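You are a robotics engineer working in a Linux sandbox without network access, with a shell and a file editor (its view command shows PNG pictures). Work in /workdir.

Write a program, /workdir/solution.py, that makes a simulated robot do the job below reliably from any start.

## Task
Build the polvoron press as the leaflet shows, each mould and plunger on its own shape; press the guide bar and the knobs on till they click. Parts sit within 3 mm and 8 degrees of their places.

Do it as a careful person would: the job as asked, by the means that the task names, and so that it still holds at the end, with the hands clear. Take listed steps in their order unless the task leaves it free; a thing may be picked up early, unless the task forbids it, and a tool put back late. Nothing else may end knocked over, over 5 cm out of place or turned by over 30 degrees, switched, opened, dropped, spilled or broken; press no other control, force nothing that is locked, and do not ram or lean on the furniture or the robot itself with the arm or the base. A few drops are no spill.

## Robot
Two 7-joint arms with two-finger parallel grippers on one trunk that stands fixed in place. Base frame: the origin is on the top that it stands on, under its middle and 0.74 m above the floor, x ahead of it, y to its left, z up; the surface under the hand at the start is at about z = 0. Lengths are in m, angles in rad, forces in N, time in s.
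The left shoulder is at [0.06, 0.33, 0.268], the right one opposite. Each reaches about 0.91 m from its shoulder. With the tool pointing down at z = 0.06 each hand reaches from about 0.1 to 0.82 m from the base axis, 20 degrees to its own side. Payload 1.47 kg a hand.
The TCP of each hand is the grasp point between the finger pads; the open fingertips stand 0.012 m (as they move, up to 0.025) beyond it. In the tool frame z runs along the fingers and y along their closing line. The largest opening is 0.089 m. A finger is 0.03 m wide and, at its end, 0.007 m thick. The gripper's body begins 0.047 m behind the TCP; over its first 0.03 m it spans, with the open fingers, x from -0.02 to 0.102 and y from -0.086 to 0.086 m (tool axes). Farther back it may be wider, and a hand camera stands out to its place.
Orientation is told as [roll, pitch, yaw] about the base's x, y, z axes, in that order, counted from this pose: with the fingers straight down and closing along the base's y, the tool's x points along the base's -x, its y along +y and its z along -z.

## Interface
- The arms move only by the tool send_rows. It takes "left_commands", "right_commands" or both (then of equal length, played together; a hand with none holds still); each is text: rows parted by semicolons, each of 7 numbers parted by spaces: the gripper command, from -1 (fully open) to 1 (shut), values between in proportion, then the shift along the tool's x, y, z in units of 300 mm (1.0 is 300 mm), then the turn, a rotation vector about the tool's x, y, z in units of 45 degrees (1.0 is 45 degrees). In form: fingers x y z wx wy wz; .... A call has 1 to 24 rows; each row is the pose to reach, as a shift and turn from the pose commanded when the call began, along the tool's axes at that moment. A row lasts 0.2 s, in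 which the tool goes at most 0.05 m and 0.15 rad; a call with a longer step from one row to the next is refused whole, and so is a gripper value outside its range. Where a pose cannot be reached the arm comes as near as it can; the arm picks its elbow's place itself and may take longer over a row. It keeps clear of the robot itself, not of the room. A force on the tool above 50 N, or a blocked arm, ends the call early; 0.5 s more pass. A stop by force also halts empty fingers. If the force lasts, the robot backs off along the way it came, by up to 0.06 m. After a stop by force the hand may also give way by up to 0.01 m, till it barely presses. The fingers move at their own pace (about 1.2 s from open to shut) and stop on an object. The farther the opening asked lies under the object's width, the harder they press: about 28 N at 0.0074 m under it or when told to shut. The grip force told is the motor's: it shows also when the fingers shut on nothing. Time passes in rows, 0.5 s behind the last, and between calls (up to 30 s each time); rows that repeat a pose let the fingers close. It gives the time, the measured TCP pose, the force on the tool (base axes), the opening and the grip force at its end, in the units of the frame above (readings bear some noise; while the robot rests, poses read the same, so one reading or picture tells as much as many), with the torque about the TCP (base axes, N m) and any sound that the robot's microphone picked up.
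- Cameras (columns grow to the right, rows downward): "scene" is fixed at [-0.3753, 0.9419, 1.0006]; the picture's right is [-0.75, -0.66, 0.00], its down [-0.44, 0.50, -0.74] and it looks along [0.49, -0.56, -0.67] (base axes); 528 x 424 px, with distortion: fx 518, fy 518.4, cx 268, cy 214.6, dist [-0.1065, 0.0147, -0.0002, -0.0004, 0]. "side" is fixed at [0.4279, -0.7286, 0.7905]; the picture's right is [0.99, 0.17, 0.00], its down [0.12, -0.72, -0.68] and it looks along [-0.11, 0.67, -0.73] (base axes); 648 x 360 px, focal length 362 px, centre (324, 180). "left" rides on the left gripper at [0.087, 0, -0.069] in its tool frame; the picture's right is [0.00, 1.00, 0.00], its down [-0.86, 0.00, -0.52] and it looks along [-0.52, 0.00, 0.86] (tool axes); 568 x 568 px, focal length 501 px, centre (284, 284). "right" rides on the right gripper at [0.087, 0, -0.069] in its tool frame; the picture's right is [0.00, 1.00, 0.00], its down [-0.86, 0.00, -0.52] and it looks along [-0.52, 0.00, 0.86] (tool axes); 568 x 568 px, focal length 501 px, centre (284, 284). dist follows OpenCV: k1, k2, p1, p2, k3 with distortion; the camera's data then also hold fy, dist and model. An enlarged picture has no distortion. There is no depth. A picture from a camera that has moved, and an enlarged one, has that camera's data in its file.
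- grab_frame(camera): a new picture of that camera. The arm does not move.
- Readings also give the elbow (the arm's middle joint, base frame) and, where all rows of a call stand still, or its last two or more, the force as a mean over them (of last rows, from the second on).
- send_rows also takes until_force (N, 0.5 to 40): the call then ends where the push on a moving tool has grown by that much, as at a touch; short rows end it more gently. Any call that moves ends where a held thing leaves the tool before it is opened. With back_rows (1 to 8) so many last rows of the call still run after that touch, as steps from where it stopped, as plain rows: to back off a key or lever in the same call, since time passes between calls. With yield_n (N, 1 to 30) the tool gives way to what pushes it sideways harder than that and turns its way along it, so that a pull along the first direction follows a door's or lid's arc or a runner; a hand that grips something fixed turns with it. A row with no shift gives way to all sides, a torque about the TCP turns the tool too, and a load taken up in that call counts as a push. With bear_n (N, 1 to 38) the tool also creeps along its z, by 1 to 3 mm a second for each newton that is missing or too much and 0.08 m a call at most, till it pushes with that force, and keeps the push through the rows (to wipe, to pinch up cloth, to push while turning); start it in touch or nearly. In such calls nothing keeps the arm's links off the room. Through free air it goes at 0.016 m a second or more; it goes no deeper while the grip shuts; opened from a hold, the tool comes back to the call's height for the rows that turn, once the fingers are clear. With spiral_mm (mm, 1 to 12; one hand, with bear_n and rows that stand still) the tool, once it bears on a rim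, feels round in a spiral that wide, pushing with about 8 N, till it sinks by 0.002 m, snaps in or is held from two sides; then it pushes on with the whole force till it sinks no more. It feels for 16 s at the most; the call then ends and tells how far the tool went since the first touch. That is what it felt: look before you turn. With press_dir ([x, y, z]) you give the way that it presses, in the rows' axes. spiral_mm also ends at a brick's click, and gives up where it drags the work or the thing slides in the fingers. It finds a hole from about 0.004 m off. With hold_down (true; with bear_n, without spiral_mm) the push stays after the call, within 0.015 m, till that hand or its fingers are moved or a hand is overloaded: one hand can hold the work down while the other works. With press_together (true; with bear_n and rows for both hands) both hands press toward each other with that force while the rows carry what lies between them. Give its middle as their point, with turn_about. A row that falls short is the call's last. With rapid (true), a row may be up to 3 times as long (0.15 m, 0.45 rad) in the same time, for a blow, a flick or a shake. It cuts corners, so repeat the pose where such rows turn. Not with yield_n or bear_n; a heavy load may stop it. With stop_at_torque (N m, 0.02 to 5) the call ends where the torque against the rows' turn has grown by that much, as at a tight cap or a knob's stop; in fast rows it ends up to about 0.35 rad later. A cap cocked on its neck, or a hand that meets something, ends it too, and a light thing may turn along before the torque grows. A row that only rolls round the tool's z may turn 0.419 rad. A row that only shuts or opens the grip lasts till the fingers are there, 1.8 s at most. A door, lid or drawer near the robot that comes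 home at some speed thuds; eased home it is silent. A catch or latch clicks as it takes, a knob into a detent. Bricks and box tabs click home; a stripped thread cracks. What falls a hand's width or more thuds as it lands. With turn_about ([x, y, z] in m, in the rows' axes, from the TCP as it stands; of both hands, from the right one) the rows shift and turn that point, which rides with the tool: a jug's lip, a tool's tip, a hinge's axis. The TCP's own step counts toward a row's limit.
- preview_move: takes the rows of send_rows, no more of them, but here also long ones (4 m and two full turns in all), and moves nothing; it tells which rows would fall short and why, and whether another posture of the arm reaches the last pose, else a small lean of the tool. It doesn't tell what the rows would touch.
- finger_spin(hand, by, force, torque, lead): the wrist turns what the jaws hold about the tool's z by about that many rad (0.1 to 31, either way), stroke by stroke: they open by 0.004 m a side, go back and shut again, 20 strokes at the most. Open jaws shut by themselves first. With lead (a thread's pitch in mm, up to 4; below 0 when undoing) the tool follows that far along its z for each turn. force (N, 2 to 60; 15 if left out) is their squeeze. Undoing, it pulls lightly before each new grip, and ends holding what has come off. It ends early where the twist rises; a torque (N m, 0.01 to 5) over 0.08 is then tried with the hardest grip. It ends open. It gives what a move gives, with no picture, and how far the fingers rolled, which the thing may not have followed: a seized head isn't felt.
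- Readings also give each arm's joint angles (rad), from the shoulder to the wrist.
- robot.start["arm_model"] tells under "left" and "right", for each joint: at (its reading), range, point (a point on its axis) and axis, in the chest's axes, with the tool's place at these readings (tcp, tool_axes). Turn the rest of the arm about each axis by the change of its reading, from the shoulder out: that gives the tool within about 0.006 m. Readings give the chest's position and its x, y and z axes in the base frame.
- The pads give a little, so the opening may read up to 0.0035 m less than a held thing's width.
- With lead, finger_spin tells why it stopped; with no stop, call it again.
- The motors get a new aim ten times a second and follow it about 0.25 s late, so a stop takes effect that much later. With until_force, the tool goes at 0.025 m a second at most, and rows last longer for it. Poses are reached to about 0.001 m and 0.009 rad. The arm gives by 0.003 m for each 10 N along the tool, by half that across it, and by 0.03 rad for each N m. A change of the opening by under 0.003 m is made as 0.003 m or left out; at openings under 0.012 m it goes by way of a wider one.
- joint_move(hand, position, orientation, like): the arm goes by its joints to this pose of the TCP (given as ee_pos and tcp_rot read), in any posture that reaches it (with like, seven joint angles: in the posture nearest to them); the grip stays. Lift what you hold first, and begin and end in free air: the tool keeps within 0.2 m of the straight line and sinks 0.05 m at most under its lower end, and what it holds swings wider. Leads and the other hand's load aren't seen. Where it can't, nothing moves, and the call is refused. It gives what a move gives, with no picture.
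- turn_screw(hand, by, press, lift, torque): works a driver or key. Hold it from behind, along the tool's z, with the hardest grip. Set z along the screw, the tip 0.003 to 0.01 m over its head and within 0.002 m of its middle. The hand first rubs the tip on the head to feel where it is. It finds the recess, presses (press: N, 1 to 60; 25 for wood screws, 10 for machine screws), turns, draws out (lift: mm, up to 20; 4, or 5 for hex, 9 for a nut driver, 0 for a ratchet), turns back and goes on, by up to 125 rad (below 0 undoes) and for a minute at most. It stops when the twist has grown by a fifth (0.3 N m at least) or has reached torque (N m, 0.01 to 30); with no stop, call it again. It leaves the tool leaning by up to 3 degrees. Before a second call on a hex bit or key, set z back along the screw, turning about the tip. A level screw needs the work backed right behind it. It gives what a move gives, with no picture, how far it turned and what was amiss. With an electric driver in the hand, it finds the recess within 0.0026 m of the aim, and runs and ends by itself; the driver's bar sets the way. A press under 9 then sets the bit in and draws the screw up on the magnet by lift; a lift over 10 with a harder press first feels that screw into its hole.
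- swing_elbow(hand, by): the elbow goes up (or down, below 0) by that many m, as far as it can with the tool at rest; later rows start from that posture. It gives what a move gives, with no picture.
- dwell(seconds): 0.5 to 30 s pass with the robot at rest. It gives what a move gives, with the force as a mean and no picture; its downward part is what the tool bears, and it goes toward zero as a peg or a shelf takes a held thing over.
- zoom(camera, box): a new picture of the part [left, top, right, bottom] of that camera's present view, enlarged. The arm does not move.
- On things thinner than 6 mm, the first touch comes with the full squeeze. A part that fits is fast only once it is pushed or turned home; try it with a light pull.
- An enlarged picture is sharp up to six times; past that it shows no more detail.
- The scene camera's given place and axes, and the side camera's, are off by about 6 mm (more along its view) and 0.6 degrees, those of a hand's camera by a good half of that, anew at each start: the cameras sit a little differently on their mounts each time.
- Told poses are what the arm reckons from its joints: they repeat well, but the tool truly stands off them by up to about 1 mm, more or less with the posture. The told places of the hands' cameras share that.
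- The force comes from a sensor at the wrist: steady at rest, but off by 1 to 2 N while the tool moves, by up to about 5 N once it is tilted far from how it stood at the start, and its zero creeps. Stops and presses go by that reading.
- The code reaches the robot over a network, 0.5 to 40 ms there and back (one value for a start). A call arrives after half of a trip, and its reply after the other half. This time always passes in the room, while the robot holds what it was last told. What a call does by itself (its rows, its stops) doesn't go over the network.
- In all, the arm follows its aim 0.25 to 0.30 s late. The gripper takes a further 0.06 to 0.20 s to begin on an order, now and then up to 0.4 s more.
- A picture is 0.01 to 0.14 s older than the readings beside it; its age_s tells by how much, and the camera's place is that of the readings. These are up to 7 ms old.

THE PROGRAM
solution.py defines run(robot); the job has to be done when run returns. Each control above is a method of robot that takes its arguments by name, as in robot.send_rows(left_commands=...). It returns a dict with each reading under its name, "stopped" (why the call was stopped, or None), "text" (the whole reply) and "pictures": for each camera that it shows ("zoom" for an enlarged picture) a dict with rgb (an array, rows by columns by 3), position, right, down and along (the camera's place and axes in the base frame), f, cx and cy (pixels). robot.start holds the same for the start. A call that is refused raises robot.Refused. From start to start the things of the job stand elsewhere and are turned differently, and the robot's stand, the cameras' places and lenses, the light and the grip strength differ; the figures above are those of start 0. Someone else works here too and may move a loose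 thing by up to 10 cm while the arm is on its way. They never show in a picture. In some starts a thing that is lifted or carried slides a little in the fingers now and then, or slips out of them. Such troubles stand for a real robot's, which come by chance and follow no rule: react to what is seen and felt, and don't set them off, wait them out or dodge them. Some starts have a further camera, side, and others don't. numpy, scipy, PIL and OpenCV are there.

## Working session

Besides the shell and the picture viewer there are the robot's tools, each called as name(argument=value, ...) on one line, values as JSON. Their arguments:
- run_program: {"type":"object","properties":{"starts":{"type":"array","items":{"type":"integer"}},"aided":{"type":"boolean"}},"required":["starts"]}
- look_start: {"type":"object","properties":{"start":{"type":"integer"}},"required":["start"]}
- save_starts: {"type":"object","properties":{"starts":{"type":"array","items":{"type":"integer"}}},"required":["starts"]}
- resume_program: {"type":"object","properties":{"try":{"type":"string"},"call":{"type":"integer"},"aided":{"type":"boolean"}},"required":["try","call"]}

Start 0 reads:
time_s: 0.0
left_ee_pos: [0.3644, 0.5269, 0.3224]
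left_tcp_rot: [0.0, 0.0, 0.0]
left_force: [0.0, 0.0, 0.0]
left_ft_torque: [0.0, 0.0, 0.0]
left_width: 0.0887
left_grasp_force: 0.1
left_joint angles: [-0.894, -0.412, 0.258, 2.157, 0.105, 1.384, 2.468]
left_elbow: [0.0261, 0.2669, 0.5571]
right_ee_pos: [0.4556, 0.082, 0.2489]
right_tcp_rot: [0.0, 0.0, 0.0]
right_force: [0.0, 0.0, 0.0]
right_ft_torque: [0.0, 0.0, 0.0]
right_width: 0.0887
right_grasp_force: 0.0
right_joint angles: [0.745, 0.333, 0.072, 1.553, -0.024, 1.257, -2.321]
right_elbow: [0.1638, -0.229, 0.5281]
chest position: [-0.0, 0.0001, 0.2679]
chest axes: [[1.0, 0.0004, 0.0], [-0.0004, 1.0, 0.0], [0.0, 0.0, 1.0]]
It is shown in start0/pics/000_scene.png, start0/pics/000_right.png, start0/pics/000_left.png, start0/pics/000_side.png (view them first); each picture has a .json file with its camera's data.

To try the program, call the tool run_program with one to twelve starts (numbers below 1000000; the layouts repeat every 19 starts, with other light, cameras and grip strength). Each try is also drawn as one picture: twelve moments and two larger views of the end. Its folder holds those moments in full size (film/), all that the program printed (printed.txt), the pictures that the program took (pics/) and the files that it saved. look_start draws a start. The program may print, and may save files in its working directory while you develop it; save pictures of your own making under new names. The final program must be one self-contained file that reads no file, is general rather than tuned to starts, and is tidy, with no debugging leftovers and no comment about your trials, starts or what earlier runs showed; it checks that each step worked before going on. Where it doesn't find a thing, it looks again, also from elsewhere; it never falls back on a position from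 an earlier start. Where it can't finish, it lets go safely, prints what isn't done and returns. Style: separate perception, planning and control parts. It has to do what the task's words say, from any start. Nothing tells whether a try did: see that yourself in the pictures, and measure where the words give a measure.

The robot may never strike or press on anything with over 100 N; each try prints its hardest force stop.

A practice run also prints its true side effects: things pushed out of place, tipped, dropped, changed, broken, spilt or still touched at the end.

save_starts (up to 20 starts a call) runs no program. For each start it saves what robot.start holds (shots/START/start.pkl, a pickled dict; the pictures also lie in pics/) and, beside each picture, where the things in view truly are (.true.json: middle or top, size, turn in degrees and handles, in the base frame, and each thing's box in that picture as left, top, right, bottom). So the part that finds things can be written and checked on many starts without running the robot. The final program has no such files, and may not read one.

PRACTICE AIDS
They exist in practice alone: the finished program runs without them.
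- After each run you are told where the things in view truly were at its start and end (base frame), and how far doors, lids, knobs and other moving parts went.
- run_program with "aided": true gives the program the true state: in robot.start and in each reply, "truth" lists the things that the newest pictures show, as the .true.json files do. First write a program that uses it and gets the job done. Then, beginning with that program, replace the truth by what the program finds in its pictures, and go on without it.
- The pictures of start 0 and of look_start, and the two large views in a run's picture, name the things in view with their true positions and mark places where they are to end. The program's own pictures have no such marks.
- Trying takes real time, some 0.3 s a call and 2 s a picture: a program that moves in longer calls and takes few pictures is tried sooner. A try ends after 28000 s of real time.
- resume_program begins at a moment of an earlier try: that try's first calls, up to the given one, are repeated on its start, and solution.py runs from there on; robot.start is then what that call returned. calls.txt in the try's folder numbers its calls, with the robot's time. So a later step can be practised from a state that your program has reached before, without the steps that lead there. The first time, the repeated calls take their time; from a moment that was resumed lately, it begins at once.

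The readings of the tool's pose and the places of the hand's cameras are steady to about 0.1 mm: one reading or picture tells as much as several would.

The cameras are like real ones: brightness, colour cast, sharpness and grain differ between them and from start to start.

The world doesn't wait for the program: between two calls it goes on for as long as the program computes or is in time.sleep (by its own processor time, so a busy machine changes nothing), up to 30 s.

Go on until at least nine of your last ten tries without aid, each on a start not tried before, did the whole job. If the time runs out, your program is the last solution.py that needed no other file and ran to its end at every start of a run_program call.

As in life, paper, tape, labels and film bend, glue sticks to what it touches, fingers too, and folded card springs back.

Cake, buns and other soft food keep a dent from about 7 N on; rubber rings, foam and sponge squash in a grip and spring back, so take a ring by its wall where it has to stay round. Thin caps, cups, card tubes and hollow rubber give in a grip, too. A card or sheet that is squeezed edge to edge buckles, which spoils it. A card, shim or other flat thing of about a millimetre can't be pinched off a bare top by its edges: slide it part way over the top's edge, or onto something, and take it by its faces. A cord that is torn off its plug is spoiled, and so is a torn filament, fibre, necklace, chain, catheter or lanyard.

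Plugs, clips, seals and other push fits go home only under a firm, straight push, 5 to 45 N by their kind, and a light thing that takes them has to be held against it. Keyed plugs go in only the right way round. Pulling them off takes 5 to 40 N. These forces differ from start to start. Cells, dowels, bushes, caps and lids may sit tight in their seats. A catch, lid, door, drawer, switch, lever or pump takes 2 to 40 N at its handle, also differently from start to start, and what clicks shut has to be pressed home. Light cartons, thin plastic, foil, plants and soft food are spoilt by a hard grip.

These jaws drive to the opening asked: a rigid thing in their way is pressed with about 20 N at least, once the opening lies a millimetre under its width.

```bash
cd /workdir; ls -laR . | head -50; for f in start0/pics/*.json; do echo $f; cat $f; echo; done
```

```text
.:
total 16
drwxr-xr-x  4 agent agent 4096 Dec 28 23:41 .
drwxr-xr-x 22 root  root  4096 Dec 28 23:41 ..
drwxr-xr-x  2 agent agent 4096 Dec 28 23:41 pics
drwxr-xr-x  3 agent agent 4096 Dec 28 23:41 start0

./pics:
total 8
drwxr-xr-x 2 agent agent 4096 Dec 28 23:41 .
drwxr-xr-x 4 agent agent 4096 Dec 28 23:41 ..

./start0:
total 12
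drwxr-xr-x 3 agent agent 4096 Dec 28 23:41 .
drwxr-xr-x 4 agent agent 4096 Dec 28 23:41 ..
drwxr-xr-x 2 agent agent 4096 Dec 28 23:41 pics

./start0/pics:
total 1476
drwxr-xr-x 2 agent agent   4096 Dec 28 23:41 .
drwxr-xr-x 3 agent agent   4096 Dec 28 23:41 ..
-rw-r--r-- 1 agent agent    192 Jan  1  1970 000_left.json
-rw-r--r-- 1 agent agent 383744 Jan  1  1970 000_left.png
-rw-r--r-- 1 agent agent    195 Jan  1  1970 000_right.json
-rw-r--r-- 1 agent agent 401623 Jan  1  1970 000_right.png
-rw-r--r-- 1 agent agent    278 Jan  1  1970 000_scene.json
-rw-r--r-- 1 agent agent 353206 Jan  1  1970 000_scene.png
-rw-r--r-- 1 agent agent    198 Jan  1  1970 000_side.json
-rw-r--r-- 1 agent agent 337114 Jan  1  1970 000_side.png
start0/pics/000_left.json
{"position": [0.2769, 0.527, 0.3918], "right": [-0.0026, 1.0, 0.0002], "down": [0.856, 0.0022, 0.5169], "along": [0.5169, 0.0015, -0.856], "f": 501.4, "cx": 284.0, "cy": 284.0, "age_s": 0.025}
start0/pics/000_right.json
{"position": [0.3683, 0.0814, 0.3187], "right": [-0.0023, 1.0, 0.0008], "down": [0.8557, 0.0016, 0.5174], "along": [0.5174, 0.0018, -0.8557], "f": 501.4, "cx": 284.0, "cy": 284.0, "age_s": 0.026}
start0/pics/000_scene.json
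{"position": [-0.3753, 0.9419, 1.0006], "right": [-0.7516, -0.6596, 0.0], "down": [-0.4431, 0.5049, -0.7408], "along": [0.4886, -0.5568, -0.6717], "f": 518.0, "cx": 268.0, "cy": 214.6, "fy": 518.4, "dist": [-0.1065, 0.0147, -0.0002, -0.0004, 0], "model": "radial", "age_s": 0.1}
start0/pics/000_side.json
{"position": [0.4279, -0.7286, 0.7905], "right": [0.9859, 0.1676, 0.0], "down": [0.1226, -0.7216, -0.6814], "along": [-0.1142, 0.6718, -0.7319], "f": 362.5, "cx": 324.0, "cy": 180.0, "age_s": 0.079}
```

View /workdir/start0/pics/000_scene.png

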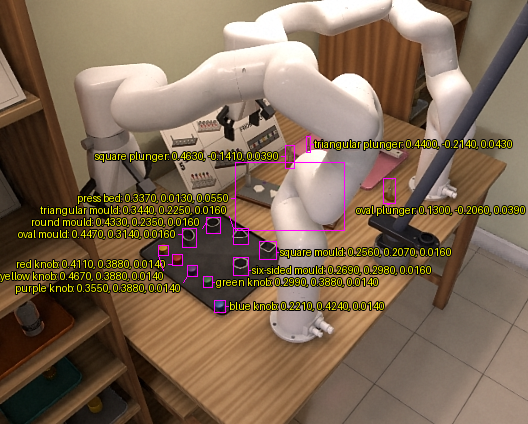

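View /workdir/start0/pics/000_right.png

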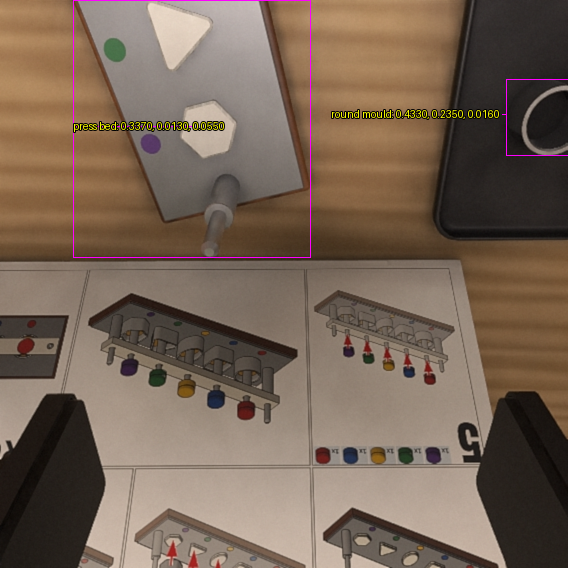

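View /workdir/start0/pics/000_left.png

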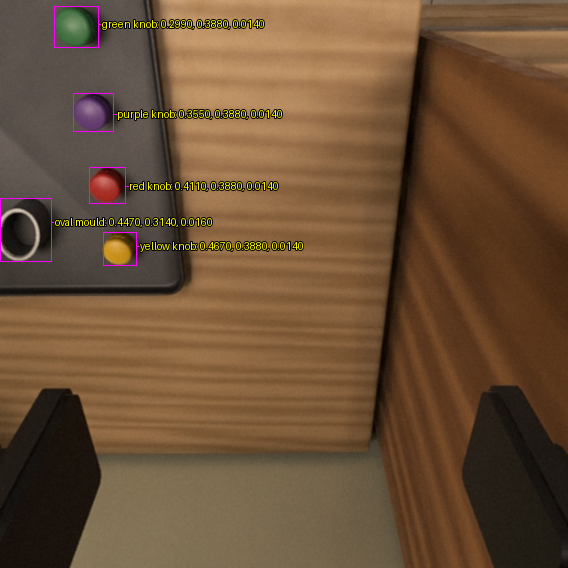

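View /workdir/start0/pics/000_side.png

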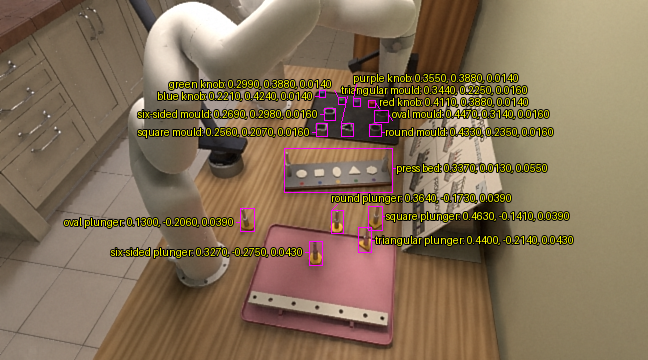

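save_starts(starts=[0,1,2,3,4,5,6,7,8,9,10,11,12,13,14,15,16,17,18])

```text
shots/0: start.pkl, pics/000_scene.true.json, pics/000_right.true.json, pics/000_left.true.json, pics/000_side.true.json
shots/1: start.pkl, pics/000_scene.true.json, pics/000_right.true.json, pics/000_left.true.json, pics/000_side.true.json
shots/2: start.pkl, pics/000_scene.true.json, pics/000_right.true.json, pics/000_left.true.json, pics/000_side.true.json
shots/3: start.pkl, pics/000_scene.true.json, pics/000_right.true.json, pics/000_left.true.json, pics/000_side.true.json
shots/4: start.pkl, pics/000_scene.true.json, pics/000_right.true.json, pics/000_left.true.json, pics/000_side.true.json
shots/5: start.pkl, pics/000_scene.true.json, pics/000_right.true.json, pics/000_left.true.json, pics/000_side.true.json
shots/6: start.pkl, pics/000_scene.true.json, pics/000_right.true.json, pics/000_left.true.json, pics/000_side.true.json
shots/7: start.pkl, pics/000_scene.true.json, pics/000_right.true.json, pics/000_left.true.json, pics/000_side.true.json
shots/8: start.pkl, pics/000_scene.true.json, pics/000_right.true.json, pics/000_left.true.json, pics/000_side.true.json
shots/9: start.pkl, pics/000_scene.true.json, pics/000_right.true.json, pics/000_left.true.json, pics/000_side.true.json
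shots/10: start.pkl, pics/000_scene.true.json, pics/000_right.true.json, pics/000_left.true.json, pics/000_side.true.json
shots/11: start.pkl, pics/000_scene.true.json, pics/000_right.true.json, pics/000_left.true.json, pics/000_side.true.json
shots/12: start.pkl, pics/000_scene.true.json, pics/000_right.true.json, pics/000_left.true.json, pics/000_side.true.json
shots/13: start.pkl, pics/000_scene.true.json, pics/000_right.true.json, pics/000_left.true.json, pics/000_side.true.json
shots/14: start.pkl, pics/000_scene.true.json, pics/000_right.true.json, pics/000_left.true.json, pics/000_side.true.json
shots/15: start.pkl, pics/000_scene.true.json, pics/000_right.true.json, pics/000_left.true.json, pics/000_side.true.json
shots/16: start.pkl, pics/000_scene.true.json, pics/000_right.true.json, pics/000_left.true.json, pics/000_side.true.json
shots/17: start.pkl, pics/000_scene.true.json, pics/000_right.true.json, pics/000_left.true.json, pics/000_side.true.json
shots/18: start.pkl, pics/000_scene.true.json, pics/000_right.true.json, pics/000_left.true.json, pics/000_side.true.json
```

```bash
cd /workdir; nproc; free -g; python3 -c "import cv2, scipy, numpy, PIL, sys; print(cv2.__version__, scipy.__version__, numpy.__version__, PIL.__version__, sys.version)"; pip list 2>/dev/null
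```

```text
2
               total        used        free      shared  buff/cache   available
Mem:               3           0           3           0           0           3
Swap:              0           0           0
4.12.0 1.16.1 2.3.5 12.3.0 3.13.15 (main, Aug  5 2026, 12:25:43) [GCC 15.3.0]
```

```bash
cd /workdir; ls shots/0 shots/0/pics; cat shots/0/pics/000_side.true.json; echo; python3 -c "
import pickle
s=pickle.load(open('shots/0/start.pkl','rb'))
for k,v in s.items():
    if k=='pictures':
        for c,p in v.items(): print(c,{a:(b if a!='rgb' else b.shape) for a,b in p.items()})
    else: print(k,repr(v))
"
```

```text
shots/0:
pics
start.pkl

shots/0/pics:
000_left.json
000_left.png
000_left.true.json
000_right.json
000_right.png
000_right.true.json
000_scene.json
000_scene.png
000_scene.true.json
000_side.json
000_side.png
000_side.true.json
{"time_s": 0.0, "things": [{"name": "press bed", "centre": [0.337, 0.013, 0.055], "size": [0.314, 0.1, 0.109], "yaw": 14.0, "tilt": 0, "foot_top_z": [0.0, 0.109], "box": [284, 148, 392, 192]}, {"name": "round mould", "centre": [0.433, 0.235, 0.016], "size": [0.038, 0.038, 0.024], "yaw": -144.0, "tilt": 0, "foot_top_z": [0.004, 0.028], "box": [369, 124, 381, 136]}, {"name": "round plunger", "centre": [0.364, -0.173, 0.039], "size": [0.031, 0.031, 0.078], "yaw": -155.0, "tilt": 0, "foot_top_z": [0.0, 0.078], "box": [331, 210, 343, 233]}, {"name": "square mould", "centre": [0.256, 0.207, 0.016], "size": [0.035, 0.035, 0.024], "yaw": -175.0, "tilt": 0, "foot_top_z": [0.004, 0.028], "box": [316, 123, 327, 136]}, {"name": "square plunger", "centre": [0.463, -0.141, 0.039], "size": [0.028, 0.028, 0.078], "yaw": -43.0, "tilt": 0, "foot_top_z": [0.0, 0.078], "box": [368, 206, 382, 230]}, {"name": "oval mould", "centre": [0.447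, 0.314, 0.016], "size": [0.032, 0.048, 0.024], "yaw": 64.0, "tilt": 0, "foot_top_z": [0.004, 0.028], "box": [374, 110, 388, 122]}, {"name": "oval plunger", "centre": [0.13, -0.206, 0.039], "size": [0.025, 0.041, 0.078], "yaw": 77.0, "tilt": 0, "foot_top_z": [0.0, 0.078], "box": [240, 208, 254, 231]}, {"name": "triangular mould", "centre": [0.344, 0.225, 0.016], "size": [0.042, 0.038, 0.024], "yaw": -13.0, "tilt": 0, "foot_top_z": [0.004, 0.028], "box": [341, 123, 353, 136]}, {"name": "triangular plunger", "centre": [0.44, -0.214, 0.043], "size": [0.035, 0.031, 0.078], "yaw": 87.0, "tilt": 0, "foot_top_z": [0.004, 0.082], "box": [358, 227, 371, 252]}, {"name": "six-sided mould", "centre": [0.269, 0.298, 0.016], "size": [0.037, 0.041, 0.024], "yaw": 40.0, "tilt": 0, "foot_top_z": [0.004, 0.028], "box": [324, 108, 335, 120]}, {"name": "six-sided plunger", "centre": [0.327, -0.275, 0.043], "size": [0.03, 0.034, 0.078], "yaw": -12.0, "tilt": 0, "foot_top_z": [0.004, 0.082], "box": [309, 241, 322, 265]}, {"name": "red knob", "centre": [0.411, 0.388, 0.014], "size": [0.024, 0.024, 0.019], "yaw": -90.0, "tilt": 0, "foot_top_z": [0.004, 0.023], "box": [368, 100, 375, 107]}, {"name": "blue knob", "centre": [0.221, 0.424, 0.014], "size": [0.024, 0.024, 0.019], "yaw": -46.0, "tilt": 0, "foot_top_z": [0.004, 0.023], "box": [319, 90, 325, 97]}, {"name": "yellow knob", "centre": [0.467, 0.388, 0.014], "size": [0.024, 0.024, 0.019], "yaw": -90.0, "tilt": 0, "foot_top_z": [0.004, 0.023]}, {"name": "green knob", "centre": [0.299, 0.388, 0.014], "size": [0.024, 0.024, 0.019], "yaw": -90.0, "tilt": 0, "foot_top_z": [0.004, 0.023], "box": [338, 97, 345, 104]}, {"name": "purple knob", "centre": [0.355, 0.388, 0.014], "size": [0.024, 0.024, 0.019], "yaw": -90.0, "tilt": 0, "foot_top_z": [0.004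, 0.023], "box": [353, 98, 360, 106]}]}
stopped None
text 'time_s: 0.0\nleft_ee_pos: [0.3644, 0.5269, 0.3224]\nleft_tcp_rot: [0.0, 0.0, 0.0]\nleft_force: [0.0, 0.0, 0.0]\nleft_ft_torque: [0.0, 0.0, 0.0]\nleft_width: 0.0887\nleft_grasp_force: 0.1\nleft_joint angles: [-0.894, -0.412, 0.258, 2.157, 0.105, 1.384, 2.468]\nleft_elbow: [0.0261, 0.2669, 0.5571]\nright_ee_pos: [0.4556, 0.082, 0.2489]\nright_tcp_rot: [0.0, 0.0, 0.0]\nright_force: [0.0, 0.0, 0.0]\nright_ft_torque: [0.0, 0.0, 0.0]\nright_width: 0.0887\nright_grasp_force: 0.0\nright_joint angles: [0.745, 0.333, 0.072, 1.553, -0.024, 1.257, -2.321]\nright_elbow: [0.1638, -0.229, 0.5281]\nchest position: [-0.0, 0.0001, 0.2679]\nchest axes: [[1.0, 0.0004, 0.0], [-0.0004, 1.0, 0.0], [0.0, 0.0, 1.0]]'
time_s 0.0
left_ee_pos [0.3644, 0.5269, 0.3224]
left_tcp_rot [0.0, 0.0, 0.0]
left_force [0.0, 0.0, 0.0]
left_ft_torque [0.0, 0.0, 0.0]
left_width 0.0887
left_grasp_force 0.1
left_joint angles [-0.894, -0.412, 0.258, 2.157, 0.105, 1.384, 2.468]
left_elbow [0.0261, 0.2669, 0.5571]
right_ee_pos [0.4556, 0.082, 0.2489]
right_tcp_rot [0.0, 0.0, 0.0]
right_force [0.0, 0.0, 0.0]
right_ft_torque [0.0, 0.0, 0.0]
right_width 0.0887
right_grasp_force 0.0
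right_joint angles [0.745, 0.333, 0.072, 1.553, -0.024, 1.257, -2.321]
right_elbow [0.1638, -0.229, 0.5281]
chest position [-0.0, 0.0001, 0.2679]
chest axes [[1.0, 0.0004, 0.0], [-0.0004, 1.0, 0.0], [0.0, 0.0, 1.0]]
scene {'position': array([-0.3753,  0.9419,  1.0006]), 'right': array([-0.7516, -0.6596,  0.    ]), 'down': array([-0.4431,  0.5049, -0.7408]), 'along': array([ 0.4886, -0.5568, -0.6717]), 'f': 518.0, 'cx': 268.0, 'cy': 214.6, 'fy': 518.4, 'dist': array([-0.1065,  0.0147, -0.0002, -0.0004,  0.    ]), 'model': 'radial', 'age_s': 0.1, 'rgb': (424, 528, 3)}
right {'position': array([0.3683, 0.0814, 0.3187]), 'right': array([-2.3e-03,  1.0e+00,  8.0e-04]), 'down': array([0.8557, 0.0016, 0.5174]), 'along': array([ 0.5174,  0.0018, -0.8557]), 'f': 501.4, 'cx': 284.0, 'cy': 284.0, 'age_s': 0.026, 'rgb': (568, 568, 3)}
left {'position': array([0.2769, 0.527 , 0.3918]), 'right': array([-2.6e-03,  1.0e+00,  2.0e-04]), 'down': array([0.856 , 0.0022, 0.5169]), 'along': array([ 0.5169,  0.0015, -0.856 ]), 'f': 501.4, 'cx': 284.0, 'cy': 284.0, 'age_s': 0.025, 'rgb': (568, 568, 3)}
side {'position': array([ 0.4279, -0.7286,  0.7905]), 'right': array([0.9859, 0.1676, 0.    ]), 'down': array([ 0.1226, -0.7216, -0.6814]), 'along': array([-0.1142,  0.6718, -0.7319]), 'f': 362.5, 'cx': 324.0, 'cy': 180.0, 'age_s': 0.079, 'rgb': (360, 648, 3)}
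arm_model {'left': {'at': [-0.89326, -0.41103, 0.25883, 2.1567, 0.10437, 1.38492, 2.46737], 'range': [[-3.05433, 3.05433], [-2.02458, 2.05949], [-3.05433, 3.05433], [-0.05236, 3.15905], [-3.05433, 3.05433], [-1.65806, 3.10669], [-3.05433, 3.05433]], 'point': [[0.06, 0.33, 0.0], [0.06, 0.33, 0.0], [-0.0134, 0.2388, 0.2686], [0.0262, 0.2666, 0.2889], [0.3053, 0.4794, 0.3013], [0.3053, 0.4794, 0.3013], [0.3646, 0.5269, 0.2043]], 'axis': [[0.0, 0.0, -1.0], [-0.7792, 0.6268, 0.0], [0.2505, 0.3113, -0.9167], [-0.6062, 0.7888, 0.1023], [-0.7675, -0.6138, 0.1851], [-0.6246, 0.7809, -0.0001], [0.0001, 0.0002, 1.0]], 'slides': [False, False, False, False, False, False, False], 'tcp': [0.3646, 0.5269, 0.0545], 'tool_axes': [[-1.0, -0.0004, 0.0001], [-0.0004, 1.0, -0.0002], [-0.0001, -0.0002, -1.0]]}, 'right': {'at': [0.7456, 0.33283, 0.07226, 1.55282, -0.02478, 1.25646, -2.32042], 'range': [[-3.05433, 3.05433], [-2.02458, 2.05949], [-3.05433, 3.05433], [-0.05236, 3.15905], [-3.05433, 3.05433], [-1.65806, 3.10669], [-3.05433, 3.05433]], 'point': [[0.06, -0.33, 0.0], [0.06, -0.33, 0.0], [0.1303, -0.2651, 0.277], [0.1641, -0.2287, 0.2599], [0.4037, 0.026, 0.2278], [0.4037, 0.026, 0.2278], [0.4555, 0.0817, 0.1308]], 'axis': [[0.0, 0.0, 1.0], [-0.6784, 0.7347, 0.0], [0.24, 0.2216, 0.9451], [-0.7268, 0.6865, 0.0236], [0.6478, 0.6964, -0.3089], [-0.7322, 0.6811, 0.0], [0.0002, 0.0002, -1.0]], 'slides': [False, False, False, False, False, False, False], 'tcp': [0.4555, 0.0817, -0.019], 'tool_axes': [[-1.0, -0.0004, -0.0002], [-0.0004, 1.0, 0.0002], [0.0002, 0.0002, -1.0]]}}
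```

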